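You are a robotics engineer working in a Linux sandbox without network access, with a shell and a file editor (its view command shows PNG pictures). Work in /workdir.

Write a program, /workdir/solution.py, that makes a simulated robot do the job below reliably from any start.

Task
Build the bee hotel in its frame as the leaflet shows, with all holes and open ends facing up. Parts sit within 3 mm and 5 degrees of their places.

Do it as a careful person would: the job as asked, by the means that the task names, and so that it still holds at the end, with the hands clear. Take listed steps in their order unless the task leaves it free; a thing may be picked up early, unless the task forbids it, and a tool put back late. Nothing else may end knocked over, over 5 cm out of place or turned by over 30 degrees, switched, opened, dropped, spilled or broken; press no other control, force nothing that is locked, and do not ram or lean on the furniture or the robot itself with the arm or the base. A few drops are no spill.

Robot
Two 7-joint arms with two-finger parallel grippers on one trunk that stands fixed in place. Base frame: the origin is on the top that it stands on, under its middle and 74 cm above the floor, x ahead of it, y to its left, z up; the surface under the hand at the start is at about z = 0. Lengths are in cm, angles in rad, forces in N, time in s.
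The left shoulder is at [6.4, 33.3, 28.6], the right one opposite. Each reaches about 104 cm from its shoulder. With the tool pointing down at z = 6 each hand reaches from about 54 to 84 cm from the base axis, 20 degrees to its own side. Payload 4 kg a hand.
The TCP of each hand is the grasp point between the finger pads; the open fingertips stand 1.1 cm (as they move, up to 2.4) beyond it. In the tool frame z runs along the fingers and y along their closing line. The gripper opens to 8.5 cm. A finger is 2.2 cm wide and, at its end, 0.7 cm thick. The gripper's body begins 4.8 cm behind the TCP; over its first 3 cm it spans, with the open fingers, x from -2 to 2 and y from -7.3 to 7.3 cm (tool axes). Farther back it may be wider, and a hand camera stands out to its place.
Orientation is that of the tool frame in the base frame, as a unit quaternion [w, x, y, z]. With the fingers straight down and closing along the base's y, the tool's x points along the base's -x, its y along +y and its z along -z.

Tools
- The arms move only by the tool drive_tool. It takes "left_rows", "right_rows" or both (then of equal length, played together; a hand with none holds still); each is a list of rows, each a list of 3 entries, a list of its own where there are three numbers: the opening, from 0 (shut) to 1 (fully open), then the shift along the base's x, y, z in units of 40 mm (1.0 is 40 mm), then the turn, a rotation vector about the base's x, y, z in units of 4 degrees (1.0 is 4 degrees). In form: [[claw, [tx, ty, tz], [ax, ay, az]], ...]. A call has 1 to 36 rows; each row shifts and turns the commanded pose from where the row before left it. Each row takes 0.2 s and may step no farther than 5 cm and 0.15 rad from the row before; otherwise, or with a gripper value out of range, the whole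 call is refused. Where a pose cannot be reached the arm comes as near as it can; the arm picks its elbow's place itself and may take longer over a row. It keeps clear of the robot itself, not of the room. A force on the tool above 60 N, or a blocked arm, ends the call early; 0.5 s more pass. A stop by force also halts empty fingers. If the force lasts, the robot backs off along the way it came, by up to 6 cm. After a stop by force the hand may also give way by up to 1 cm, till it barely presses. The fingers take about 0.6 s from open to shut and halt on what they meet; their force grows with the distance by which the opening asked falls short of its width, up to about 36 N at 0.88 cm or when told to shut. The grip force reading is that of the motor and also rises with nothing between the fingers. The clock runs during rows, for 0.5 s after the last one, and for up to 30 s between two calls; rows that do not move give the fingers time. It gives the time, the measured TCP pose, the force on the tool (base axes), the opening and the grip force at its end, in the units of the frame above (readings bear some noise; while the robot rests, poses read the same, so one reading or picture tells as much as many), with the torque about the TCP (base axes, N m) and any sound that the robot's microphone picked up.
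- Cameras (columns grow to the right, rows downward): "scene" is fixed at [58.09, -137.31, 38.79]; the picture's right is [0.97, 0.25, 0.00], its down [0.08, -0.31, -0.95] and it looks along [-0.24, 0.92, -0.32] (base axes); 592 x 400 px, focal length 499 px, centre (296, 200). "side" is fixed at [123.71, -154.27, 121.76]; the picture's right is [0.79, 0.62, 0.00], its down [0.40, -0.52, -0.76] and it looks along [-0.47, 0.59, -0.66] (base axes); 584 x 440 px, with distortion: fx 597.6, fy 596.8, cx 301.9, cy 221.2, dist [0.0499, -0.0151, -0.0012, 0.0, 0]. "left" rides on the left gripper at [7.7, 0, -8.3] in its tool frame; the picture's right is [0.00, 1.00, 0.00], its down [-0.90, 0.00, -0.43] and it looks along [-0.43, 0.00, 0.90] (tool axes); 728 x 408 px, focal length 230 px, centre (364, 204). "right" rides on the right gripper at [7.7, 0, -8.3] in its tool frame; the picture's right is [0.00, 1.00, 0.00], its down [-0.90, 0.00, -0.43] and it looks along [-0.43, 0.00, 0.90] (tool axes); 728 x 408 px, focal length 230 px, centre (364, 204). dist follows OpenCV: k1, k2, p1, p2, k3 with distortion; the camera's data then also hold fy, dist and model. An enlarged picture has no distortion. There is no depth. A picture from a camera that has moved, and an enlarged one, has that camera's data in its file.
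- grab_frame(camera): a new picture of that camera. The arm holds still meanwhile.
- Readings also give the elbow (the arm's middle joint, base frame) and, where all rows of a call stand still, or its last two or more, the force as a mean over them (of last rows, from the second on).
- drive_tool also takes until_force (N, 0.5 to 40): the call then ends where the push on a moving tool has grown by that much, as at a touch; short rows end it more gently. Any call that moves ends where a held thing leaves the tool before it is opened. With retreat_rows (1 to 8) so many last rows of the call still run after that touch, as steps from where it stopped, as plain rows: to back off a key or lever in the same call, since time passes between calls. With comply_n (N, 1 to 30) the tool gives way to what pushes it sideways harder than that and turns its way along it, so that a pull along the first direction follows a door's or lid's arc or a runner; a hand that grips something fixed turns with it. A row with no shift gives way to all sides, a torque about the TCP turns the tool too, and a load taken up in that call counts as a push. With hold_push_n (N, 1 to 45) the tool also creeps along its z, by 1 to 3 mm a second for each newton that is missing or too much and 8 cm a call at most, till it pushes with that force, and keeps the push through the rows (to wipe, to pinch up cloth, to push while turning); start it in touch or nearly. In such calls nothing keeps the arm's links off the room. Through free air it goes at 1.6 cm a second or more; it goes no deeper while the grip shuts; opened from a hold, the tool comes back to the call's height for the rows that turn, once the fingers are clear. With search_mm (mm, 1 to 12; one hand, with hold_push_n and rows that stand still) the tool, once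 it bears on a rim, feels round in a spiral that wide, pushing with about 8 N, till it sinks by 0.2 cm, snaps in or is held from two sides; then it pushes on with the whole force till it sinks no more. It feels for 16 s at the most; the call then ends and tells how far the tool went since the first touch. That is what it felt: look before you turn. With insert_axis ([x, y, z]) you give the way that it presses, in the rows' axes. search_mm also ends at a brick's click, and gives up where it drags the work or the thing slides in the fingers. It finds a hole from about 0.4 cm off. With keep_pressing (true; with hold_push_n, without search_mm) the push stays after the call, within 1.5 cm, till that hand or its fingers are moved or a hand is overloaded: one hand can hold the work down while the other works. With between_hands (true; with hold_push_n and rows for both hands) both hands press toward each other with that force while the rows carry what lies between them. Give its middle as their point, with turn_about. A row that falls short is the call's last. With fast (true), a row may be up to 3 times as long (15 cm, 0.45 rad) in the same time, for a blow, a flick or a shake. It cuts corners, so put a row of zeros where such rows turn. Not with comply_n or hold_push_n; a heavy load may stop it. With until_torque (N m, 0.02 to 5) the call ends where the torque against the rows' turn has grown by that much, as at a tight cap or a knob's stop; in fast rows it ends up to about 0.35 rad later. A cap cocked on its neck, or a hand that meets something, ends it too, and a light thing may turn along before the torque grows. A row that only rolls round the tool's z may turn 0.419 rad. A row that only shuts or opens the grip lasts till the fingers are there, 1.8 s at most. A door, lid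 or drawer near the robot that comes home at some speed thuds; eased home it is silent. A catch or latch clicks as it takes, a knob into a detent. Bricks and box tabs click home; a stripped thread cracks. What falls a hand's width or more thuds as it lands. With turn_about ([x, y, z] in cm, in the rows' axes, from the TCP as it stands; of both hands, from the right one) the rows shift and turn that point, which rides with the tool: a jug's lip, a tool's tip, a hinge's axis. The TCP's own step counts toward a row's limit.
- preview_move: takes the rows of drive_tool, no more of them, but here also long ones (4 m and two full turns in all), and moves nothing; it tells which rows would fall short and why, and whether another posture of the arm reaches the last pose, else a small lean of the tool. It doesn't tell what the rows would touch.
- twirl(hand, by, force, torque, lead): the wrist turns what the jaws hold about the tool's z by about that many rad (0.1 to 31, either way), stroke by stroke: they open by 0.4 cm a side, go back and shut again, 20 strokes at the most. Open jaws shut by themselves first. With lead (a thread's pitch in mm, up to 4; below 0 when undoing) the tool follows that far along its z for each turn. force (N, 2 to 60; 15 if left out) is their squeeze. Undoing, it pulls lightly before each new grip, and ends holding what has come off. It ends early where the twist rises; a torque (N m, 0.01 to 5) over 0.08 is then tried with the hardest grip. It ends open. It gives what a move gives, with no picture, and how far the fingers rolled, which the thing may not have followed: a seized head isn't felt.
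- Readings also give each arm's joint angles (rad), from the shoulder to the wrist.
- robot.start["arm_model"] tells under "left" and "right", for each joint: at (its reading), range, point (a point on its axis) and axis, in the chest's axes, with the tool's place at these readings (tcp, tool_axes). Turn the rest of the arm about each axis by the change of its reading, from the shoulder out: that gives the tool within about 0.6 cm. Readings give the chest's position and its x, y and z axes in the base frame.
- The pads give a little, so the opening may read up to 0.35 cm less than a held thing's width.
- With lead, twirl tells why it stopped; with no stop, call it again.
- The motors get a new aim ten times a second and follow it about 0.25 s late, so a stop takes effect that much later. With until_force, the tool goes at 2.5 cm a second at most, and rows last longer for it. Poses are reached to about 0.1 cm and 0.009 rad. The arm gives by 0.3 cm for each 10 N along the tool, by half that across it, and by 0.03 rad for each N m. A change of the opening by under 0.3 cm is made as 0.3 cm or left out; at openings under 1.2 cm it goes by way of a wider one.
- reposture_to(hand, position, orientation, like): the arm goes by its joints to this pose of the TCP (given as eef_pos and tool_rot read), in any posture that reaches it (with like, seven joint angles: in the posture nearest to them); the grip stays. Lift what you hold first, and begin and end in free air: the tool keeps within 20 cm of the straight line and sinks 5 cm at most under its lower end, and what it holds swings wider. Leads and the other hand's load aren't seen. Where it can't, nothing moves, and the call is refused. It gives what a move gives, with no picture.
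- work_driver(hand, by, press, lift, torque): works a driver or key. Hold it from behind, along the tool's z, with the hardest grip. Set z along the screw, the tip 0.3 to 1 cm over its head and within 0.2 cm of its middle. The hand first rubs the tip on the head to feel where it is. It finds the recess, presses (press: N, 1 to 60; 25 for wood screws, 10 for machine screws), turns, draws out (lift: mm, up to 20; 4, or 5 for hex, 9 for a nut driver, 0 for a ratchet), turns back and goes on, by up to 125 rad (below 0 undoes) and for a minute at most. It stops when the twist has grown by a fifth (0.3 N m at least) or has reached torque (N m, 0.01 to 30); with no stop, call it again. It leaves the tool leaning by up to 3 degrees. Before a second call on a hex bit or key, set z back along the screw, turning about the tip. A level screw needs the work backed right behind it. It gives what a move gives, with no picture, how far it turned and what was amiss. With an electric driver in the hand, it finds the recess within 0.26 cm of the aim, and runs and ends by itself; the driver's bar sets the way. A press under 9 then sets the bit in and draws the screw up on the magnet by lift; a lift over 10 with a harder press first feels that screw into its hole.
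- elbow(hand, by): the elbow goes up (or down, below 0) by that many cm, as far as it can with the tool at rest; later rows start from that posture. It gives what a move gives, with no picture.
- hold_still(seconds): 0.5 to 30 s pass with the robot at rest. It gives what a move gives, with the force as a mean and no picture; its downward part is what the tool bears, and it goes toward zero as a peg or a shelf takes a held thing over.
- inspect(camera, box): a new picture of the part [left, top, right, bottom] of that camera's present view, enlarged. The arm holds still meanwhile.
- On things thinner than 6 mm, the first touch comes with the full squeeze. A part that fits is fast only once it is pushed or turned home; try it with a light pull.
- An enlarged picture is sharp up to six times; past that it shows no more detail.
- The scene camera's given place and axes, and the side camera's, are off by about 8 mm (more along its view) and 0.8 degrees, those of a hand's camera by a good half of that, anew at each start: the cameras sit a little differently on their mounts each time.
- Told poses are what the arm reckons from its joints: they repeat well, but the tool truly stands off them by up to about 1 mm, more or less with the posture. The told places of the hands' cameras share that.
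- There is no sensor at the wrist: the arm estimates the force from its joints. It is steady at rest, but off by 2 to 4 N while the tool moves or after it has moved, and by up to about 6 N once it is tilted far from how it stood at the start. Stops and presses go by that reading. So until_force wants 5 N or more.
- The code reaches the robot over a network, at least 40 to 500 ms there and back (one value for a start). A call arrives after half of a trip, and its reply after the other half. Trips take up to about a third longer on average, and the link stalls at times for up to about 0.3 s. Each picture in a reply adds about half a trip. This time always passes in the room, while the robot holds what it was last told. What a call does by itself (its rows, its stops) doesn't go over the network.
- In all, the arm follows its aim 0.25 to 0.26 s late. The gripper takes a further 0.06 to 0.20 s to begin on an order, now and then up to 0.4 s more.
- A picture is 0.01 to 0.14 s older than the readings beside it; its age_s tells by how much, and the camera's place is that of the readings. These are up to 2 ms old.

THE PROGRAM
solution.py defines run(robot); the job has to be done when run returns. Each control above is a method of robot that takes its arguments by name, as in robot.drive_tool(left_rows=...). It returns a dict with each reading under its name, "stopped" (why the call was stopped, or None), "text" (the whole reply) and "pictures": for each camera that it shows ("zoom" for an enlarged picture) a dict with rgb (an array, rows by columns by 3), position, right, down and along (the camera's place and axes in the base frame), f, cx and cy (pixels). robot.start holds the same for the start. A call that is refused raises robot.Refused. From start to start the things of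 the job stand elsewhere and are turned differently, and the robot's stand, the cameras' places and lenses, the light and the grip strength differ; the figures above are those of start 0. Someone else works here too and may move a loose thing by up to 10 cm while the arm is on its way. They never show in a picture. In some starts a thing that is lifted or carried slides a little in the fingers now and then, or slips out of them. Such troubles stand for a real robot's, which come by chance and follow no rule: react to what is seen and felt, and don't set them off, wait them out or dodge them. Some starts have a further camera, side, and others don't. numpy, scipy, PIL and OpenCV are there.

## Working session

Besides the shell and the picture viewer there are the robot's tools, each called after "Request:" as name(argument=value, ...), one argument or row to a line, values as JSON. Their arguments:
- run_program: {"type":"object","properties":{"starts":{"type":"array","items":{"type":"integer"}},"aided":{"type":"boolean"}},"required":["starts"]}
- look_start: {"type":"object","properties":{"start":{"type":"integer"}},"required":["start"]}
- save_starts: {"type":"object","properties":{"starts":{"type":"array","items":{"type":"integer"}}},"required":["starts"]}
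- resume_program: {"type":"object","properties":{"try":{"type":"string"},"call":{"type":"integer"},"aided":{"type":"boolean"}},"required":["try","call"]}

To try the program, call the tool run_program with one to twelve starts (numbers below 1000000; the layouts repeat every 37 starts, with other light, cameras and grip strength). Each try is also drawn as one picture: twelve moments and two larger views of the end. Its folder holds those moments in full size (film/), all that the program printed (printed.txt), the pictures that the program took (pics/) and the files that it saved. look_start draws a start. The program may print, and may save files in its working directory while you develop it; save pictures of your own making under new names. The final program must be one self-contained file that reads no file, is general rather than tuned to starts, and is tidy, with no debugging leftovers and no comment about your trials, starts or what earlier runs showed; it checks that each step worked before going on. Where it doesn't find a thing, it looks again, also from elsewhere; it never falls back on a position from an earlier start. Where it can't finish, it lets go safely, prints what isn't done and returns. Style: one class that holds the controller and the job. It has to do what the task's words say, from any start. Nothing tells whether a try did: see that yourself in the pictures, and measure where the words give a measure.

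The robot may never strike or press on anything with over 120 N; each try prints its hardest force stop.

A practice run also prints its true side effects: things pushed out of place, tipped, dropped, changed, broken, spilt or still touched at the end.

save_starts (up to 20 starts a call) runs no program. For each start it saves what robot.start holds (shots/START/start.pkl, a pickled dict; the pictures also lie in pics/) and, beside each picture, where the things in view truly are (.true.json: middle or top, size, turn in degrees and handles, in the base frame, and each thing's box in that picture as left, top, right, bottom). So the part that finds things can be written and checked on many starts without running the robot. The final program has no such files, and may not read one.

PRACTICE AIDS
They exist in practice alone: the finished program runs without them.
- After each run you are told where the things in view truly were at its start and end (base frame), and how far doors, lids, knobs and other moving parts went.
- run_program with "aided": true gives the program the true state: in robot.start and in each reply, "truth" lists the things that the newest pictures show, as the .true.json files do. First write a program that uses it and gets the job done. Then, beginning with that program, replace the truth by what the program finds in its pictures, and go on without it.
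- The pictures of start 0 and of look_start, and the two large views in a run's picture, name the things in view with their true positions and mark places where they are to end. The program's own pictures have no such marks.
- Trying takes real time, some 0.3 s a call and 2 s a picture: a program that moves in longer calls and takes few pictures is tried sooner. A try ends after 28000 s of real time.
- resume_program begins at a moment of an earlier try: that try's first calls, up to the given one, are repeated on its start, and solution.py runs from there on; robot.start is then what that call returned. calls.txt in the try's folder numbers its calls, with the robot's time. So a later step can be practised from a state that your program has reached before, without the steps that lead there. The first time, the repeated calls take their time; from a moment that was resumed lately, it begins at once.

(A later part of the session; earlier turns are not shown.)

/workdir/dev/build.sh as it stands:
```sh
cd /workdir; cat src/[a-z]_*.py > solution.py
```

```bash
cd /workdir; head -c 29000 src/e_robot.py
```

```text
# ---------------------------------------------------------------- the job

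TRAVEL_HEIGHT = 11.5
CARRY_GAP = 1.3
PARKING = (42.0, 33.0, 40.0)
FALLEN_TILT = 12.0
SWEEP_RADII = (37.0, 44.0, 30.0)
SWAYS = (0.0, 0.1, 0.1, 0.14, 0.0, 0.14, 0.18, 0.18, 0.22)
FRAME_MIDDLE = level(-12.0)
MOUNT_SPREAD = [0.5, 0.5, 0.5, 0.6, 0.6, 0.6]


def standing(shape):
    """Uncertainty of a thing that stands on a level face."""
    return [0.5, 0.5, 0.0, 0.0, 0.0, 4.0 * bool(shape.symmetry)]


def adrift(shape, spread):
    """Uncertainty of a part that may lie in any way."""
    return spread * np.array([1, 1, 1, 10, 10, 10 * bool(shape.symmetry)])


def foot_of(shape):
    """The corners of a part's foot; of a round one, its middle."""
    corners = shape.solids[0].corners
    return corners[corners[:, 2] == 0] * bool(shape.symmetry)


def overlap(item, other):
    """Whether two things would take up the same room."""
    cores = [(b, apply(inverse(b.pose) @ a.pose, a.shape.skin)) for a, b in ((item, other), (other, item))]
    return any(inside(b.shape.solids, points).any() for b, points in cores)


def sits_at(part, place):
    """Whether a part is within 3 mm and 5 degrees of a place."""
    offset, symmetry = inverse(place) @ part.pose, part.shape.symmetry
    yaw = (heading(offset[:, 0]) + symmetry / 2) % symmetry - symmetry / 2 if symmetry else 0.0
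    shift = apply(offset, part.shape.middle) - part.shape.middle
    return np.linalg.norm(shift) < 0.3 and np.hypot(tilt(offset), yaw) < 5


class BeeHotel:
    """Drives the right arm, keeps track of the parts and builds them in one by one."""

    def __init__(self, robot):
        self.robot = robot
        self.reply = robot.start
        self.aim = self.measured()
        self.gap = FULL_GAP
        self.camera_in_tool = inverse(self.aim) @ self.told_pose(robot.start["pictures"]["right"])
        self.mounts = {"right": np.eye(4), "scene": np.eye(4)}
        self.overview = self.view_of(robot.start["pictures"]["scene"], "scene")
        self.random = np.random.default_rng(0)
        self.steps = leaflet()
        self.frame, self.fixtures, self.off_bench = None, [], None
        self.loose, self.built, self.missed = [], [], []
        self.held, self.in_hand = None, None
        self.attempts = 0

    def things(self):
        return [self.frame, *self.built, *self.loose]

    def scenery(self):
        """All that may hide a part."""
        return self.things() + self.fixtures + [self.held] * bool(self.held)

    def place_of(self, step):
        return self.frame.pose @ step.place

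    # ------------------------------------------------------------ moving

    def measured(self):
        w, x, y, z = self.reply["right_tool_rot"]
        return pose(self.reply["right_eef_pos"], np.degrees(Rotation.from_quat([x, y, z, w]).as_rotvec()))

    def drive(self, path, **options):
        """Plays the poses as rows; tells whether the tool got to their end."""
        for first in range(0, len(path), 36):
            rows = []
            for goal in path[first:first + 36]:
                shift, turn = difference(self.aim, goal)
                rows.append([min(1.0, self.gap / FULL_GAP), (shift / 4).tolist(), (turn / 4).tolist()])
                self.aim = goal
            self.reply = self.robot.drive_tool(right_rows=rows, **options)
            shift, turn = difference(self.aim, self.measured())
            short = self.reply["stopped"] or np.linalg.norm(shift) > 1.2 or np.linalg.norm(turn) > 5
            if short:
                self.note("! short", shift, turn, np.array(self.reply["right_joint angles"])) if not self.reply["stopped"] else 0
                self.aim = self.measured()
            self.check_hold()
            if short:
                return False
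        return True

    def check_hold(self):
        """Raises InterruptedError if the fingers have lost their part."""
        if self.held and self.reply["right_finger_gap"] < gap_for(self.held.shape, inverse(self.in_hand)) - 0.45:
            part, self.held = self.held, None
            part.pose = self.aim @ self.in_hand
            self.missed.append(part)
            raise InterruptedError(f"the {part.shape.name} slipped out of the fingers")

    def route(self, goals, stride):
        """Poses that lead through the goals on arcs about the arm's column."""
        path, last = [], self.aim
        for goal in goals:
            start, end = to_polar(last), to_polar(goal)
            shares = np.linspace(0, 1, 13)[1:-1] if np.abs(end - start).max() > 3 else []
            fine = [last, *(leaned_into_reach(from_polar(start + s * (end - start))) for s in shares), goal]
            moves = [difference(a, b) for a, b in zip(fine, fine[1:])]
            cost = np.r_[0, np.cumsum([max(np.linalg.norm(s) / stride, np.linalg.norm(t) / 7.5, 1e-6)
                                       for s, t in moves])]
            for spent in np.linspace(0, cost[-1], int(cost[-1]) + 2)[1:]:
                i = min(np.searchsorted(cost, spent), len(moves)) - 1
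                share = (spent - cost[i]) / (cost[i + 1] - cost[i])
                path.append(nudged(fine[i], share * moves[i][0], share * moves[i][1]))
            last = goal
        return path

    def move(self, *goals, stride=4.0, rest=1, **options):
        return self.drive(self.route(goals, stride) + [goals[-1]] * rest, **options)

    def set_gap(self, gap):
        self.gap = gap
        self.drive([self.aim] * 2)

    def raised(self, tool, lowest=TRAVEL_HEIGHT):
        """The pose lifted till the fingers, and what they hold, clear that height."""
        bottom = apply(tool, gripper_points(self.gap))[:, 2].min()
        if self.held:
            bottom = min(bottom, corners_of(thing(self.held.shape, tool @ self.in_hand))[:, 2].min())
        return nudged(tool, UP * max(0.0, lowest - bottom))

    def rise(self):
        self.move(leaned_into_reach(self.raised(self.aim)), stride=1.5)

    def cross(self, goal, **options):
        """Up, across and down to the goal, over the tops of all parts; tells whether the tool got there."""
        lowest = TRAVEL_HEIGHT + 1.5 * bool(self.held)
        above = [leaned_into_reach(self.raised(leaned_into_reach(self.raised(tool, lowest)), lowest))
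                 for tool in (self.aim, goal)]
        detour = away_from_column(above[0]) + away_from_column(above[1])[::-1]
        apart = np.abs(to_polar(above[0]) - to_polar(above[1]))[[1, 3]].max() > 15
        arrived = self.move(above[0], *detour * int(apart), above[1], goal, **options)
        shift, turn = difference(self.aim, self.measured())
        self.aim = nudged(self.aim, 0.5 * shift, 0.5 * turn)
        return arrived

    def unwind(self):
        """Brings the arm, high in free air, back to its plain posture with the elbow up."""
        self.note("! unwind", np.array(self.reply["right_joint angles"]))
        self.cross(from_polar([40.0, 0.0, 32.0, 180.0, 0, 0]))
        with suppress(self.robot.Refused):
            self.reply = self.robot.reposture_to(
                hand="right", position=self.reply["right_eef_pos"], orientation=self.reply["right_tool_rot"],
                like=[0.0, 0.2, 0.0, 1.5, 0.0, 1.4, 0.0])
        self.aim = self.measured()

    def travel(self, goal):
        """Takes the empty hand to the goal, from the plain posture if the arm has wound up or falls short."""
        if abs(self.reply["right_joint angles"][2]) < 1.3 and self.cross(goal):
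            return True
        self.unwind()
        return self.cross(goal)

    def lower(self, distance, stride, force):
        """Feels its way straight down; gives how much of the distance is left."""
        floor, left = self.measured()[2, 3] - distance, distance
        while not self.move(nudged(self.aim, -UP * left), stride=stride, rest=0, until_force=force):
            before, left = left, self.measured()[2, 3] - floor
            if before - left < 0.15 or left < 0.1:
                return left
        return 0.0

    def park_left_arm(self):
        """Takes the left hand up and over to its own side, out of the right arm's way."""
        for goal in ((42.0, self.reply["left_eef_pos"][1] + 5, 38.0), PARKING, PARKING):
            shift = np.subtract(goal, self.reply["left_eef_pos"])
            count = int(np.linalg.norm(shift) / 4) + 1
            self.reply = self.robot.drive_tool(left_rows=[[1.0, (shift / count / 4).tolist(), [0.0] * 3]] * count)
        if np.linalg.norm(np.subtract(PARKING, self.reply["left_eef_pos"])) > 3:
            self.note("! park", np.array(self.reply["left_eef_pos"]))
            self.reply = self.robot.reposture_to(hand="left", position=list(PARKING), orientation=[0.0, 0.0, 1.0, 0.0])

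    # ------------------------------------------------------------ looking

    @staticmethod
    def told_pose(picture):
        axes = np.column_stack([picture["right"], picture["down"], picture["along"]])
        return pose(picture["position"], np.degrees(Rotation.from_matrix(axes).as_rotvec()))

    def view_of(self, picture, camera):
        """The picture with its camera's corrected pose."""
        told = self.told_pose(picture)
        tool = told @ inverse(self.camera_in_tool) if camera == "right" else self.measured()
        view = SimpleNamespace(
            image=cv2.GaussianBlur(picture["rgb"].astype(np.float32), (0, 0), 0.7), camera=camera,
            focal=picture["f"], centre=np.array([picture["cx"], picture["cy"]]) - 0.5,
            pose=told @ self.mounts[camera], tool=tool,
            gripper=obstacle(gripper_solids(self.reply["right_finger_gap"]), tool))
        view.usable = usable_part(view)
        return view

    def look(self):
        return self.view_of(self.robot.grab_frame(camera="right")["pictures"]["right"], "right")

    def look_from(self, tools):
        views = []
        for tool in tools:
            self.travel(leaned_into_reach(tool))
            views.append(self.look())
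        return views

    def look_closely(self, view, points):
        """An enlarged view of the points by a camera that hasn't moved since its last view."""
        pixels, size = project(view, points.reshape(-1, 3))[0], np.array(view.image.shape[1::-1])
        low = np.clip(pixels.min(axis=0) - 8, 0, size - 30)
        high = np.clip(pixels.max(axis=0) + 8, low + 30, size)
        reply = self.robot.inspect(camera=view.camera, box=[int(n) for n in (*low, *high)])
        return self.view_of(reply["pictures"]["zoom"], view.camera)

    def look_across(self):
        """An enlarged view of the frame and the held part by the scene camera; none if it misses the frame."""
        view = self.look_closely(self.overview, np.vstack([corners_of(self.frame), corners_of(self.held)]))
        fit([view], [(self.frame, np.zeros(6))], self.scenery(), (0.25, 0.15, 0.1), [0.1, 0.1, 0.1, 0.02, 0.02, 0.1])
        self.note("    across", support([view], self.frame, self.scenery()))
        return [view] if support([view], self.frame, self.scenery())[0] > 0.45 else []

    def sweep(self, radius):
        """Views of the whole work area, taken on an arc about the arm's column."""
        bearings = np.arange(-66.0, 70.0, 19.0)[::-1 if to_polar(self.aim)[1] > 0 else 1]
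        self.move(leaned_into_reach(self.raised(self.aim, 25.0)), rest=0)
        return self.look_from([from_polar([radius, bearing, 27.0, 90.0, 0, 0]) for bearing in bearings])

    def circle(self, middle):
        """Views of a spot from its four sides."""
        tools = [middle @ level(yaw=side) @ downward(-4.0, 0, 21.0, 0) for side in range(0, 360, 90)]
        return self.look_from(sorted(tools, key=lambda tool: to_polar(tool)[3]))

    def ring(self, spot):
        """Four slanting views of a spot, taken well in front of the arm's column."""
        radius, bearing = to_polar(level(max(spot[0], 24.0), spot[1]))[:2]
        middle, tools = level(*SHOULDER[:2], 0, bearing), []
        for side, outward in ((1, -1), (1, 1), (-1, 1), (-1, -1)):
            away = np.clip(radius, 34, 60) + 11 * outward
            tools.append(middle @ downward(away, -5.0 * side, 18.0 + 0.5 * spot[2], 180 - 90 * side))
        return self.look_from(tools)

    # ------------------------------------------------------------ finding

    def calibrate(self, views, items, reaches):
        """Fits the things and the hand camera's mount to the views together."""
        loose = [(item, standing(item.shape)) for item in items]
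        self.mounts["right"] = self.mounts["right"] @ fit(views, loose, items, reaches, MOUNT_SPREAD)

    def calibrate_scene_camera(self):
        view = self.look_closely(self.overview, corners_of(self.frame) + np.array([[[-3, -3, -3]], [[3, 3, 3]]]))
        seen = thing(FRAME, self.frame.pose)
        scan([view], seen, self.loose, view.pose, [span(4.0, 0.1), span(4.0, 0.1), 0, 0, 0, 0])
        before = view.pose
        view.pose = self.frame.pose @ inverse(seen.pose) @ view.pose
        fit([view], [(self.frame, np.zeros(6))], self.loose, (0.4, 0.3, 0.2, 0.15, 0.1), [1, 1, 1.5, 0.8, 0.8, 0.8])
        self.mounts["scene"] = inverse(before) @ view.pose
        self.overview.pose = view.pose
        self.note("scene", np.r_[difference(np.eye(4), self.mounts["scene"])], support([view], self.frame, self.loose))

    @staticmethod
    def spot_frame(views):
        """The frame's rough pose, or None."""
        (corner, far), cell = WORK_AREA, 0.25
        size = tuple(int(n) for n in (far - corner) / cell)
        plan = cv2.GaussianBlur(plan_of_edges(views, WALL_TOP, corner, size, cell), (0, 0), 0.8)
        points, tangents = level_edges(FRAME, WALL_TOP)
        for x, y, yaw in best_matches(plan, corner, cell, points - FRAME_MIDDLE[:3, 3], tangents, range(0, 360, 3)):
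            return level(x, y, 0, yaw) @ inverse(FRAME_MIDDLE)
        return None

    def measure_frame(self, rough, close, wide):
        """Calibrates the hand camera's mount on the frame; tells whether the views then agree."""
        middles = []
        for view in close:
            seen = thing(FRAME, rough)
            ranges = [span(2.0, 0.2), span(2.0, 0.2), span(1.2, 0.6), 0, 0, span(2, 2)]
            scan([view], seen, [], rough @ FRAME_MIDDLE, ranges)
            fit([view], [(seen, [1, 1, 1, 0.3, 0.3, 3])], [], (0.4, 0.3, 0.2))
            middles.append((seen.pose @ FRAME_MIDDLE)[:3, 3])
        middle = np.mean(middles, axis=0) * (1, 1, 0)
        shift = pose(np.mean([(middle - m) @ view.pose[:3, :3] for m, view in zip(middles, close)], axis=0))
        self.frame = thing(FRAME, level(*middle, heading(seen.pose[:, 0])) @ inverse(FRAME_MIDDLE))
        self.mounts["right"] = self.mounts["right"] @ shift
        for view in close + wide:
            view.pose = view.pose @ shift
        self.calibrate(close + wide, [self.frame], (0.4, 0.3, 0.2, 0.15, 0.1))
        return min(support([view], self.frame, [])[0] for view in close) > 0.7

    def missing(self, shape):
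        """How many parts of that shape are not known to be anywhere."""
        return sum(step.shape is shape for step in self.steps) - sum(item.shape is shape for item in self.scenery())

    def candidates(self, views, shape, area, count):
        """Up to count parts of that shape that the views may show standing ready in the area."""
        corner, cell = np.array(area[0]), 0.15
        size = tuple(int(n) for n in (area[1] - corner) / cell)
        plan = plan_of_edges(views, shape.seat + shape.top, corner, size, cell)
        points, tangents = level_edges(shape, shape.top)
        yaws = np.arange(0, 180, 24 / np.linalg.norm(points[:, :2], axis=1).max()) if shape.symmetry else [0]
        fixed, found = [self.frame, *self.built], []
        for x, y, yaw in islice(best_matches(plan, corner, cell, points, tangents, yaws), 80):
            near = best_views(views, np.array([x, y, shape.seat + shape.top]), 4)
            parts = [thing(shape, level(x, y, shape.seat, yaw + turn), shape.holder - 0.1)
                     for turn in range(0, max(shape.symmetry, 1), 180)]
            off_tint = np.linalg.norm(tint(near, parts[0], fixed) - shape.tint)
            if off_tint > 0.3 or any(overlap(parts[0], other) for other in fixed):
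                continue
            for part in parts:
                fit(near, [(part, standing(shape))], fixed, (0.3, 0.2, 0.12))
                part.merit = support(near, part, fixed)[0] - 0.8 * max(0.0, off_tint - 0.08)
            found.append(max(parts, key=lambda part: part.merit))
            if len(found) == count:
                break
        return found

    def find_parts(self, views, area=WORK_AREA):
        """Adds to the loose parts those missing ones that the views show standing ready in the area."""
        found = [part for shape in KIT if self.missing(shape)
                 for part in self.candidates(views, shape, area, self.missing(shape) + 5)]
        for part in sorted(found, key=lambda part: -part.merit):
            if part.merit > 0.55 and self.missing(part.shape) and not any(overlap(part, t) for t in self.loose):
                self.loose.append(part)
        self.missed = [part for part in self.missed if self.missing(part.shape)]

    def rated(self, views, shape, where):
        """A part fitted to the views from that pose, with a merit that favours its top showing and pointing up."""
        part, things = thing(shape, where, pivot=pose(shape.middle)), self.scenery()
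        views = showing(views, part, self.things())
        fit(views, [(part, adrift(shape, 0.5))], things, (0.45, 0.3, 0.2, 0.12))
        share, count = support(views, part, things)
        off_tint = np.linalg.norm(tint(views, part, self.things()) - shape.tint)
        taken = any(np.linalg.norm(middle_of(part) - middle_of(other)) < 1.5 for other in self.built + self.loose)
        part.merit = (share * min(1.0, count / 80, 0.4 + 0.2 * len(views)) - 0.8 * max(0.0, off_tint - 0.15) - taken
                      + 0.15 * openness(views, part, things) + 0.02 * part.pose[2, 2])
        return part

    def locate(self, views, shape, area):
        """The missing part of that shape that the views most likely show in the area, standing or fallen."""
        heights = height_map(self.things() + self.fixtures, 0)
        guesses = likely_poses(views, shape, area, heights, self.things(), self.random)
        guesses += [part.pose for part in self.candidates(views, shape, area, 3)]
        for _ in range(2):
            part = max((self.rated(views, shape, where) for where in guesses), key=lambda part: part.merit)
            guesses = twins(shape, part.pose)
        if tilt(part.pose) < 2.5:
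            part.pose = level(*part.pose[:3, 3], heading(part.pose[:, 0]))
        elif not shape.symmetry:
            part.pose = part.pose @ level(yaw=heading(part.pose[2]))
        self.note("  locate", shape.name, middle_of(part), part.pose[:3, 2], part.merit)
        return part

    def search_near(self, shape, spot):
        """Looks round a spot for a missing part, and again round what it finds if that is off the middle."""
        self.gap = FULL_GAP
        for attempt in range(2):
            part = self.locate(self.ring(spot), shape, around(spot, 17))
            if part.merit > 0.6 and (attempt or np.linalg.norm((middle_of(part) - spot)[:2]) < 8):
                self.loose.append(part)
                return
            if part.merit < 0.4:
                return
            spot = middle_of(part)

    def search(self, shapes):
        """Looks for missing parts where they were last missed, and for those of the shapes all over the work area."""
        while self.missed:
            part = self.missed.pop()
            if self.missing(part.shape):
                self.search_near(part.shape, middle_of(part))
        for radius in SWEEP_RADII:
            if any(map(self.missing, shapes)):
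                views = self.sweep(radius)
                self.find_parts(views)
                self.note("  search", radius, *[shape.name for shape in filter(self.missing, KIT)])
                for shape in filter(self.missing, shapes):
                    self.search_near(shape, middle_of(self.locate(views, shape, WORK_AREA)))

    def survey(self):
        """Finds the frame and the parts, and calibrates the cameras on them."""
        for radius in SWEEP_RADII:
            self.mounts["right"] = np.eye(4)
            wide = self.sweep(radius)
            rough = self.spot_frame(wide)
            close = [] if rough is None else self.circle(rough @ FRAME_MIDDLE)
            if close and self.measure_frame(rough, close, wide):
                break
        else:
            raise RuntimeError("the frame was not found")
        self.find_parts(close + wide)
        self.calibrate(close + wide, self.things(), (0.2, 0.15, 0.1))
        self.calibrate_scene_camera()
        self.search(KIT)
        self.map_bench()

    def map_bench(self):
        """Notes from the places of the frame and the parts where the cleats, the holders and the bench are."""
        groups = [[part for part in self.loose if part.shape.holder == height]
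                  for height in {part.shape.holder for part in self.loose} - {0.0}]
        self.fixtures = [obstacle(CLEATS, self.frame.pose), *map(holder_of, groups)]
        self.off_bench = off_bench_map(self.things())

    def forget(self, part):
        self.loose = without(self.loose, part)
        self.missed.append(part)

    def confirm(self, view, part, least=0.6):
        """Fits a loose part to the view; forgets it if it should be seen there and isn't."""
        before = part.pose
        spread = standing(part.shape) if tilt(part.pose) < FALLEN_TILT else adrift(part.shape, 0.08)
        fit([view], [(part, spread)], self.scenery(), (0.4, 0.3, 0.2, 0.12))
        share, count = support([view], part, self.scenery())
        self.note("  seen" if least > 0.5 else "  gone", part.shape.name, np.r_[difference(before, part.pose)][[0, 1, 5]], (share, count)) if least > 0.5 or (share < least and count > 30) else 0
        if share < least and count > 30:
            self.forget(part)
            return False
        return True

    def review(self, view):
        """Checks that the loose parts near the hand are still where they were; looks in the view for any that aren't."""
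        for part in self.loose:
            if np.linalg.norm(part.pose[:2, 3] - view.tool[:2, 3]) < 22 and best_views([view], middle_of(part), 1):
                before = part.pose
                self.confirm(view, part, least=0.4)
                part.pose = before

    # ------------------------------------------------------------ picking

    @staticmethod
    def awkwardness(tool, gap, things):
        """Cost of a tool pose: infinite where the arm can't take it or the gripper has no room."""
        room = 0.0 if strain(tool) else clearance(tool, gap, things)
        aside = max(0.0, abs(heading(wrist_of(tool) - SHOULDER)) - 60)
        return np.inf if room < 0.03 else 1 / min(room, 1.2) + ((to_polar(tool)[3] - 180) / 150) ** 4 + 0.25 * aside

    def whim(self):
        """A chance cost that grows with the attempts at a step, so that a grip that failed isn't tried for ever."""
        return self.random.uniform(0, 0.6 * self.attempts)

    def placings(self, step, grip):
        """(cost, turn) of the best way round in which a part in that grip can be set in its place."""
        return min((self.awkwardness(self.place_of(step) @ level(yaw=turn) @ grip, step.shape.width + 0.4,
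                                     [self.frame, *self.built]), turn)
                   for turn in range(0, 360, step.shape.symmetry or 15))

    def top_grip(self, step, part):
        """(cost, grip) of the best grip on an upright part in which it can go straight to its place."""
        shape, best = part.shape, (np.inf, None)
        others = [COLUMN, *without(self.things(), part)]
        for lean in sorted(range(-15, 43, 3), key=abs):
            for turn in range(0, 360, shape.grip_step) if 0.25 * abs(lean) < best[0] else ():
                grip = level(yaw=turn) @ grip_pose(shape, lean)
                cost = 0.25 * abs(lean) + self.awkwardness(part.pose @ grip, shape.width + 1.2, others) + self.whim()
                if cost < best[0]:
                    best = min(best, (cost + self.placings(step, grip)[0], grip), key=lambda choice: choice[0])
        return best

    def any_grip(self, part):
        """(cost, grip) of the best grip on a part that lies in any way."""
        others, best = [COLUMN, *without(self.things(), part)], (np.inf, None)
        grips = [(cost + self.whim(), grip) for cost, grip in grips_from_all_sides(part)]
        for cost, grip in sorted(grips, key=lambda choice: choice[0]):
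            if cost > best[0]:
                break
            tool, gap = part.pose @ grip, gap_for(part.shape, grip) + 1.2
            room = 0.0 if strain(tool) else min(clearance(nudged(tool, way_out(tool, d)), gap, others) for d in (0, 2))
            if room > 0.08:
                cost += 0.15 / room + 4 * (clearance(tool, gap, self.fixtures) < 0.08)
                best = min(best, (cost, grip), key=lambda choice: choice[0])
        return best

    def choose(self, step, parts):
        """The part to take for the step, the grip, and whether the part can go to its place in that grip."""
        upright = [part for part in parts if tilt(part.pose) < FALLEN_TILT]
        fallen = [part for part in parts if tilt(part.pose) >= FALLEN_TILT]
        for group, direct in ((fallen, False), (upright, True), (upright, False)):
            choices = [(*(self.top_grip(step, part) if direct else self.any_grip(part)), part) for part in group]
            cost, grip, part = min(choices, default=(np.inf, None, None), key=lambda choice: choice[0] + 0.05
                                   * np.linalg.norm((choice[2].pose - self.place_of(step))[:2, 3]))
            if cost < np.inf:
                self.note("pick" if direct else "! rescue", step.shape.name, cost, part.pose[:3, 3], to_polar(part.pose @ grip))
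                return part, grip, direct
        raise RuntimeError(f"the {step.shape.name} " + ("can't be gripped as it lies" if parts else "was not found"))

    def gauge(self, block):
        """Measures from straight above which side of a nearly square block is the longer; tells whether it is there."""
        radius, bearing = to_polar(block.pose)[:2]
        above = from_polar([radius + 1.0, bearing, 18.0 + block.pose[2, 3], 40.0 if radius < 35 else 180.0, 0, 0])
        view, = self.look_from([above @ pose(-self.camera_in_tool[:3, 3] * (1, 1, 0))])
        if not self.confirm(view, block):
            return False
        view = self.look_closely(view, corners_of(block))
        seen = thing(block.shape, block.pose)
        fit([view], [(seen, [0.1, 0.1, 0.2, 0, 0, 1])], [], (0.12, 0.08))
        points, tangents = visible_edges(view, seen, [])
        planes, miss, _ = match_edges(view, points, tangents, 0.1)
        local = apply(inverse(seen.pose), points)
        beyond = -miss * np.sign(dot(planes, (points - seen.pose[:3, 3]) * (1, 1, 0)))
        sides = [beyond[side * local[:, axis] > 2.3] for axis in (0, 1) for side in (-1, 1)]
        excess = [np.median(side) if len(side) else 0.0 for side in sides]
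        self.note("  gauge", np.array([sum(excess[:2]) + block.shape.length, sum(excess[2:]) + block.shape.width]) * 10, *map(len, sides))
        if sum(excess[:2]) + block.shape.length > sum(excess[2:]) + block.shape.width:
            block.pose = block.pose @ level(yaw=90)
        return True

    def take(self, part, grip):
        """Closes the fingers on a loose part; tells whether they hold it."""
        gap = gap_for(part.shape, grip)
        self.gap = min(FULL_GAP, gap + 4.0)
        above = self.raised(part.pose @ grip, max(TRAVEL_HEIGHT, corners_of(part)[:, 2].max() + 2))
        if not self.travel(leaned_into_reach(above)):
            return False
        view = self.look()
        self.review(view)
        if self.missed or not self.confirm(view, part):
            return False
        goal = part.pose @ grip
        self.gap = gap + 1.2
        entry = nudged(goal, way_out(goal, self.raised(goal, corners_of(part)[:, 2].max() + 0.8)[2, 3] - goal[2, 3]))
        self.move(entry, until_force=15)
        self.move(goal, stride=0.6, until_force=12)
        if self.confirm(self.look(), part) and np.linalg.norm(difference(self.measured(), part.pose @ grip)[0]) < 0.4:
            self.set_gap(0.0)
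            self.note("    gap", self.reply["right_finger_gap"])
            if abs(self.reply["right_finger_gap"] - gap) < 0.3:
                shift, turn = difference(inverse(grip), inverse(self.measured()) @ part.pose)
                self.held, self.in_hand = part, nudged(inverse(grip), shift * (1, 0, 1), turn * (0, 1, 0))
                self.loose = without(self.loose, part)
                self.note("  gripped")
                return True
      
```

```bash
cd /workdir; tail -c +29001 src/e_robot.py
```

```text
      self.set_gap(gap + 1.2)
            self.forget(part)
        self.note("! take failed", difference(self.measured(), part.pose @ grip)[0])
        self.move(entry, stride=1.5)
        return False

    # ------------------------------------------------------------ carrying

    def track_held(self, views):
        """Follows the held part as it slides or turns between the pads; gives the share of its edges that agree."""
        part, tool, things = self.held, views[0].tool, self.things() + self.fixtures
        kept, slid = (thing(part.shape, tool @ self.in_hand, pivot=inverse(self.in_hand)) for _ in range(2))
        scan(views, slid, things, tool, [span(1.8, 0.15), 0, span(1.8, 0.15), 0, span(21, 1.5), 0])
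        for guess in (kept, slid):
            fit(views, [(guess, [0.2, 0.1, 0.2, 0.5, 1.5, 0.5])], things, (0.3, 0.2, 0.12, 0.08))
            shares, counts = np.transpose([support([view], guess, things) for view in views])
            guess.merit = np.average(shares, weights=np.minimum(counts, 30) + 1e-6)
        best = slid if kept.merit < 0.85 and slid.merit > kept.merit + 0.07 else kept
        part.pose, self.in_hand = best.pose, inverse(tool) @ best.pose
        self.note("    in hand", np.r_[difference(self.gripped, self.in_hand)], *[support([view], part, things) for view in views], "SLID" * (best is slid))
        return best.merit

    def check_grip(self, view):
        """Measures how the part sits in the fingers, from the hand camera's view and from across the bench."""
        self.held.pose = view.tool @ self.in_hand
        if self.track_held([view, *self.look_across()]) < 0.6:
            self.track_held([view])

    def heights(self, margin, but=None):
        """The height map of all that is known, with a wide berth round the spots where parts were missed."""
        unsure = [obstacle([disc(13, 0, CANE_HEIGHT)], level(*part.pose[:2, 3])) for part in self.missed]
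        return height_map(self.things() + without(self.fixtures, but) + unsure, margin)

    def way_to(self, goal):
        """Resting poses of the held part that lead to above the goal; a board first follows its slot."""
        shape, grip, start = self.held.shape, inverse(self.in_hand), self.aim @ self.in_hand
        way = []
        for holder in self.fixtures[1:] * bool(shape.seat):
            if inside(holder.shape.solids, start[None, :3, 3] + 0.4 * UP)[0]:
                way = along_slot(shape, grip, start, goal, holder, self.heights(1.0, but=holder))
        return way + low_way(shape, grip, [start, *way][-1], goal, self.heights(1.0), self.off_bench)

    def legs_to(self, goal, gap):
        """Tool poses that take the held part to above the goal, in legs that end after each climb."""
        grip, last = inverse(self.in_hand), self.aim @ self.in_hand
        legs = [[]]
        for where in self.way_to(goal):
            where = nudged(where, UP * gap)
            climb = where[2, 3] - last[2, 3]
            if abs(climb) > 0.3:
                legs[-1].append(nudged(last, UP * climb) if climb > 0 else nudged(where, -UP * climb))
            if climb > 1.5:
                legs.append([])
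            legs[-1].append(where)
            last = where
        return [[leaned_into_reach(where @ grip) for where in leg] for leg in legs]

    def carry(self, goal):
        """Carries the held part to above the goal, slowly and low so that it can't fall far; tells whether it got there."""
        gap, corners = CARRY_GAP, self.held.shape.solids[0].corners
        for _ in range(8):
            planned, legs = self.in_hand, self.legs_to(goal, gap)
            self.note("  way", [(len(leg), round(float((leg[-1] @ planned)[2, 3]), 1)) for leg in legs].__repr__())
            for leg in legs:
                arrived = self.move(*leg, stride=1.5, rest=0, until_force=15)
                if arrived and leg is legs[-1]:
                    return True
                if not arrived:
                    self.note("! carry stopped", self.reply["stopped"], self.aim[:3, 3], np.array(self.reply["right_force"]))
                    gap += 1.0
                view = self.look()
                self.check_grip(view)
                self.review(view)
                if not arrived or np.abs(apply(self.in_hand, corners) - apply(planned, corners)).max() > 0.5:
                    break
        return False

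    def release(self):
        """Lets go of the held part and rises clear of it."""
        part, self.held = self.held, None
        part.pose, part.cover = self.measured() @ self.in_hand, -1.0
        self.set_gap(gap_for(part.shape, inverse(self.in_hand)) + 0.5)
        self.move(leaned_into_reach(self.raised(self.aim, max(TRAVEL_HEIGHT, corners_of(part)[:, 2].max() + 1))), stride=1.0)
        return part

    def set_down(self):
        """Sets the held part down on a free spot of the bench, upright if the grip allows it."""
        self.move(leaned_into_reach(self.raised(self.aim)), stride=1.0, until_force=20)
        self.check_grip(self.look())
        distance = np.hypot(MAP_X - self.aim[0, 3], MAP_Y - self.aim[1, 3])
        for _ in range(4):
            tolls = 3 * cv2.blur(self.off_bench, (21, 21)) + 0.03 * distance + self.random.uniform(0, 0.5, distance.shape)
            spot = free_spot(self.held.shape, inverse(self.in_hand), self.heights(2.5), tolls)
            self.note("! set down", spot[:3, 3], spot[:3, 2], to_polar(spot @ inverse(self.in_hand)))
            if self.cross(leaned_into_reach(self.raised(spot @ inverse(self.in_hand))), stride=1.5):
                break
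        self.check_grip(self.look())
        if self.move(nudged(spot, UP * 1.2) @ inverse(self.in_hand), stride=1.0, until_force=12):
            self.check_grip(self.look())
            self.move(nudged(spot, UP * 0.4) @ inverse(self.in_hand), stride=0.5, until_force=12)
        left = self.lower(1.0, 0.12, 8)
        self.note("! down", left, np.r_[difference(spot, self.measured() @ self.in_hand)])
        part = self.release()
        part.pose = nudged(spot, (part.pose - spot)[:3, 3] * (1, 1, 0))
        self.loose.append(part)

    # ------------------------------------------------------------ placing

    def track_frame(self, view):
        """Follows the frame, with all that is built into it, as it shifts between its cleats."""
        before = self.frame.pose
        self.frame.pose = level(*before[:2, 3], 0, heading(before[:, 0]))
        fit([view], [(self.frame, [0.2, 0.2, 0.05, 0.1, 0.1, 0.5])], self.scenery(), (0.35, 0.2, 0.12, 0.08))
        for part in self.built:
            part.pose = self.frame.pose @ inverse(before) @ part.pose
        self.note("    frame", self.frame.pose[:3, 3], heading(self.frame.pose[:, 0]), support([view], self.frame, self.scenery()))

    def sight(self, step):
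        """Looks at the held part and at the frame; gives the part's place, which for a cane goes by the plate."""
        view = self.look()
        self.held.pose = view.tool @ self.in_hand
        self.track_frame(view)
        self.check_grip(view)
        if step.shape is THICK_CANE or step.shape is THIN_CANE:
            plate = next(part for part in self.built if part.shape is CANE_PLATE)
            fit([view], [(plate, [0.1, 0.1, 0.03, 0.1, 0.1, 0.5])], self.scenery(), (0.2, 0.12, 0.08))
            return plate.pose @ level(-PLATE_X, 0, -LEDGE_TOP) @ step.place
        return self.place_of(step)

    def align(self, goal):
        """Corrects the aim till the readings put the held part's foot at the goal, well within its slack."""
        shape = self.held.shape
        foot = foot_of(shape)
        for attempt in range(10):
            now = self.measured() @ self.in_hand
            miss = apply(inverse(goal) @ now, foot) - foot
            if np.max(np.abs(miss) / (*shape.slack, 0.3)) < 0.45 + 0.05 * attempt:
                break
            shift, turn = difference(now, goal)
            gain = 1.0 if np.linalg.norm(shift) > 0.15 else 0.7
            self.move(nudged(now, gain * shift, gain * turn) @ inverse(now) @ self.aim, stride=1.0, until_force=20)
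        self.note("    aligned", attempt, np.r_[difference(np.eye(4), inverse(goal) @ self.measured() @ self.in_hand)])

    def height_over(self, place):
        return (self.measured() @ self.in_hand)[2, 3] - place[2, 3]

    def sway_down(self, sway):
        """Feels for a tight opening just below by swaying while it sinks."""
        foot, turn = self.aim @ self.in_hand, np.degrees(0.8 * sway / max(self.held.shape.length, 6.0))
        swings = np.sin(2 * np.pi * np.arange(1, 37)[:, None] / (9, 7.2, 12)) * (sway, sway, turn)
        self.drive([nudged(foot @ level(x, y, 0, yaw), -UP * sunk) @ inverse(self.in_hand)
                    for (x, y, yaw), sunk in zip(swings, np.linspace(0.2, 0.65, len(swings)))], until_force=12)

    def insert(self, step, turn, sway):
        """Brings the held part from just above its place down to its seat; tells whether it got there."""
        depth = step.entry - step.place[2, 3]
        goal = self.sight(step) @ turn
        self.align(nudged(goal, UP * (depth + 0.3)))
        if sway:
            self.sway_down(sway)
        left = self.lower(self.height_over(goal) - depth + 0.9, 0.15, 8)
        self.note("  entry", left, np.r_[difference(np.eye(4), inverse(goal) @ self.measured() @ self.in_hand)] - [0, 0, depth, 0, 0, 0])
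        goal = self.sight(step) @ turn
        self.note("  entered", np.r_[difference(np.eye(4), inverse(goal) @ self.measured() @ self.in_hand)] - [0, 0, depth, 0, 0, 0])
        foot = apply(inverse(goal) @ self.held.pose, foot_of(step.shape))
        if foot[:, 2].max() > depth - 0.35 or tilt(self.held.pose) > 3:
            return False
        left = self.lower(self.height_over(goal) - 0.3, 0.45, 15)
        if left < 0.3:
            self.move(nudged(self.aim, -UP * 0.7), stride=0.12, rest=0, until_force=8)
        self.note("  seated", left, np.r_[difference(np.eye(4), inverse(goal) @ self.measured() @ self.in_hand)])
        return self.height_over(goal) < 0.3

    def place(self, step):
        """Brings the held part to its seat; tells whether it got there."""
        turn = level(yaw=self.placings(step, inverse(self.in_hand))[1])
        if not self.carry(self.place_of(step) @ step.approach @ turn):
            return False
        goal = self.sight(step) @ turn
        if clearance(goal @ inverse(self.in_hand), step.shape.width, [self.frame, *self.built]) < -0.1:
            self.note("! no room")
            return False
        lowest = step.entry + 0.4 - goal[2, 3]
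        way = [nudged(goal, UP * height) for height in (max(self.height_over(goal), lowest), lowest)]
        self.move(*(leaned_into_reach(where @ inverse(self.in_hand)) for where in way), stride=1.0, until_force=10)
        for sway in SWAYS:
            if self.insert(step, turn, sway):
                return True
            self.move(self.raised(self.aim, step.entry + 0.5), stride=0.5)
        return False

    def check_seat(self, step, part):
        """Looks at a part just released: it counts as built in if it is seen at its place, else as missed."""
        view, seen = self.look(), thing(part.shape, self.place_of(step))
        self.built.append(seen)
        self.track_frame(view)
        fit([view], [(seen, [0.2, 0.2, 0.1, 0.5, 0.5, bool(part.shape.symmetry)])], self.scenery(), (0.3, 0.2, 0.12, 0.08))
        self.note("  check", np.r_[difference(np.eye(4), inverse(self.place_of(step)) @ seen.pose)], support([view], seen, self.scenery()))
        if support([view], seen, self.scenery())[0] < 0.6 or not sits_at(seen, self.place_of(step)):
            self.missed.append(self.built.pop())
        self.review(view)

    # ------------------------------------------------------------ building

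    def attempt(self, step):
        """One attempt at a step; it may only get as far as finding the part or standing it up."""
        self.search([step.shape])
        parts = [part for part in self.loose if part.shape is step.shape]
        for part in parts:
            if sits_at(part, self.place_of(step)):
                self.note("! found in place")
                self.loose = without(self.loose, part)
                self.built.append(part)
                return
        part, grip, direct = self.choose(step, parts)
        if direct and step.shape is DRILLED_BLOCK:
            if not self.gauge(part):
                return
            part, grip, direct = self.choose(step, [part])
        if self.take(part, grip):
            if direct and self.place(step):
                self.check_seat(step, self.release())
            else:
                self.set_down()

    def carry_out(self, step):
        done = len(self.built)
        for self.attempts in range(14):
            try:
                self.attempt(step)
            except InterruptedError as loss:
                self.note("LOST", self.aim[:3, 3])
                print(f"{loss}; looking for it")
                self.rise()
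            if len(self.built) > done:
                return
        raise RuntimeError(f"the {step.shape.name} could not be set in its place")

    def check_hotel(self):
        """Looks at the hotel from all sides; gives the steps whose parts aren't seen in their places."""
        self.gap = FULL_GAP
        views = self.circle(self.frame.pose @ FRAME_MIDDLE)
        fit(views, [(item, standing(item.shape)) for item in (self.frame, *self.built)], self.scenery(), (0.2, 0.12, 0.08))
        self.note("final", *[(support(views, part, self.scenery())[0], 100 * np.linalg.norm((part.pose - self.place_of(step))[:3, 3])) for step, part in zip(self.steps, self.built)])
        return [step for step, part in zip(self.steps, self.built)
                if support(views, part, self.scenery())[0] < 0.5 or not sits_at(part, self.place_of(step))]

    def withdraw(self):
        """Puts down whatever is still held and lifts the hand clear."""
        with suppress(InterruptedError):
            if self.held:
                self.set_down()
        self.move(leaned_into_reach(self.raised(self.aim, 25.0)), stride=2.0)

    def build(self):
        try:
            self.park_left_arm()
            self.survey()
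            for step in self.steps:
                self.note("== step", len(self.built), "t", self.reply["t"])
                self.carry_out(step)
            undone = self.check_hotel()
        except (RuntimeError, self.robot.Refused) as trouble:
            print(f"Stopping: {trouble}")
            self.note("FAILED", repr(trouble))
            undone = self.steps[len(self.built):]
        self.withdraw()
        print("Not done: " + ", ".join(step.shape.name for step in undone) if undone else "The bee hotel is built.")
```

```bash
cd /workdir/dev; sh build.sh; python -c "import ast;ast.parse(open('/workdir/solution.py').read())"; tail -5 /workdir/solution.py; ls /workdir/runs | tail -8; cat rep.py | head -60; cat dr.py
```

```text
        print(*[('(%.2f,%d)' % x if isinstance(x, tuple) and len(x) == 2 else '%.2f' % x if isinstance(x, float) else x.round(2) if isinstance(x, np.ndarray) else x) for x in a], '#%d' % (len(self.log) - 1), file=self.notes)
def run(robot):
    h = Dev(robot)
    try: h.build()
    finally: h.save()
019_start53
020_start43
021_start51
022_start51
023_start1
023_start4
023_start51
023_start6
"""rep.py RUN [starts]: condensed report of the notes"""
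import re,sys,glob
for d in sorted(glob.glob(f'/workdir/runs/{sys.argv[1]}_start*'),key=lambda d:int(d.split('start')[1])):
    s=d.split('start')[1]
    if sys.argv[2:] and s not in sys.argv[2:]: continue
    print('#####',s); step=None; last=None
    for l in open(d+'/notes.txt'):
        l=l.rstrip()
        if l.startswith('== step'): step=l.split()[2]
        m=re.search(r'in hand \[(.*?)\] \((.*?),',l); show=False
        if m:
            v=[float(x) for x in m.group(1).split()]
            show=(max(map(abs,v[:3]))>0.3 or max(map(abs,v[3:]))>2 or float(m.group(2))<0.75) and not(last and last[0]==step and max(abs(a-b)*w for a,b,w in zip(v,last[1],[5,5,5,1,1,1]))<1) or 'SLID' in l
            if show: last=(step,v)
        elif l.startswith(('LOST',)): print(step,'LOST',l[-30:])
        elif l.startswith(('FAILED','STOP','  search','  gone','  lost','!')): show=True
        elif l.startswith('  gauge'): show='nan' in l
        elif l.startswith('  entry'): show=float(l.split()[1])>0.29
        elif l.startswith('  seated'): show=float(l.split()[1])>0.2
        elif l.startswith(('  check','    across','  seen')): show=float(re.search(r'\((.*?),',l).group(1))<(0.5 if 'across' in l else 0.75)
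        if show: print(step,re.sub(' +',' ',l)[:115])
"""dr.py RUN starts...: the story of each drop"""
import re,sys,glob
for s in sys.argv[2:]:
    print('#####',s); on=False; n=0; prev=None
    for l in open(f'/workdir/runs/{sys.argv[1]}_start{s}/notes.txt'):
        l=re.sub(' +',' ',l.rstrip()).replace('[ ','[')
        if l.startswith('== step'): step=l.split()[2]; on=False; n=0
        if 'FORCED' in l or 'LOST' in l: on=True
        if on and l.startswith(('!','FAILED',' locate','pick',' check',' gone')) :
            n+=1
            if l.startswith('pick'): l=l[:l.index('[')]+l[l.rindex('#'):]
            if n<=int(__import__('os').environ.get('N',9)) or l.startswith('FAILED'): print(step,l[:105])
```

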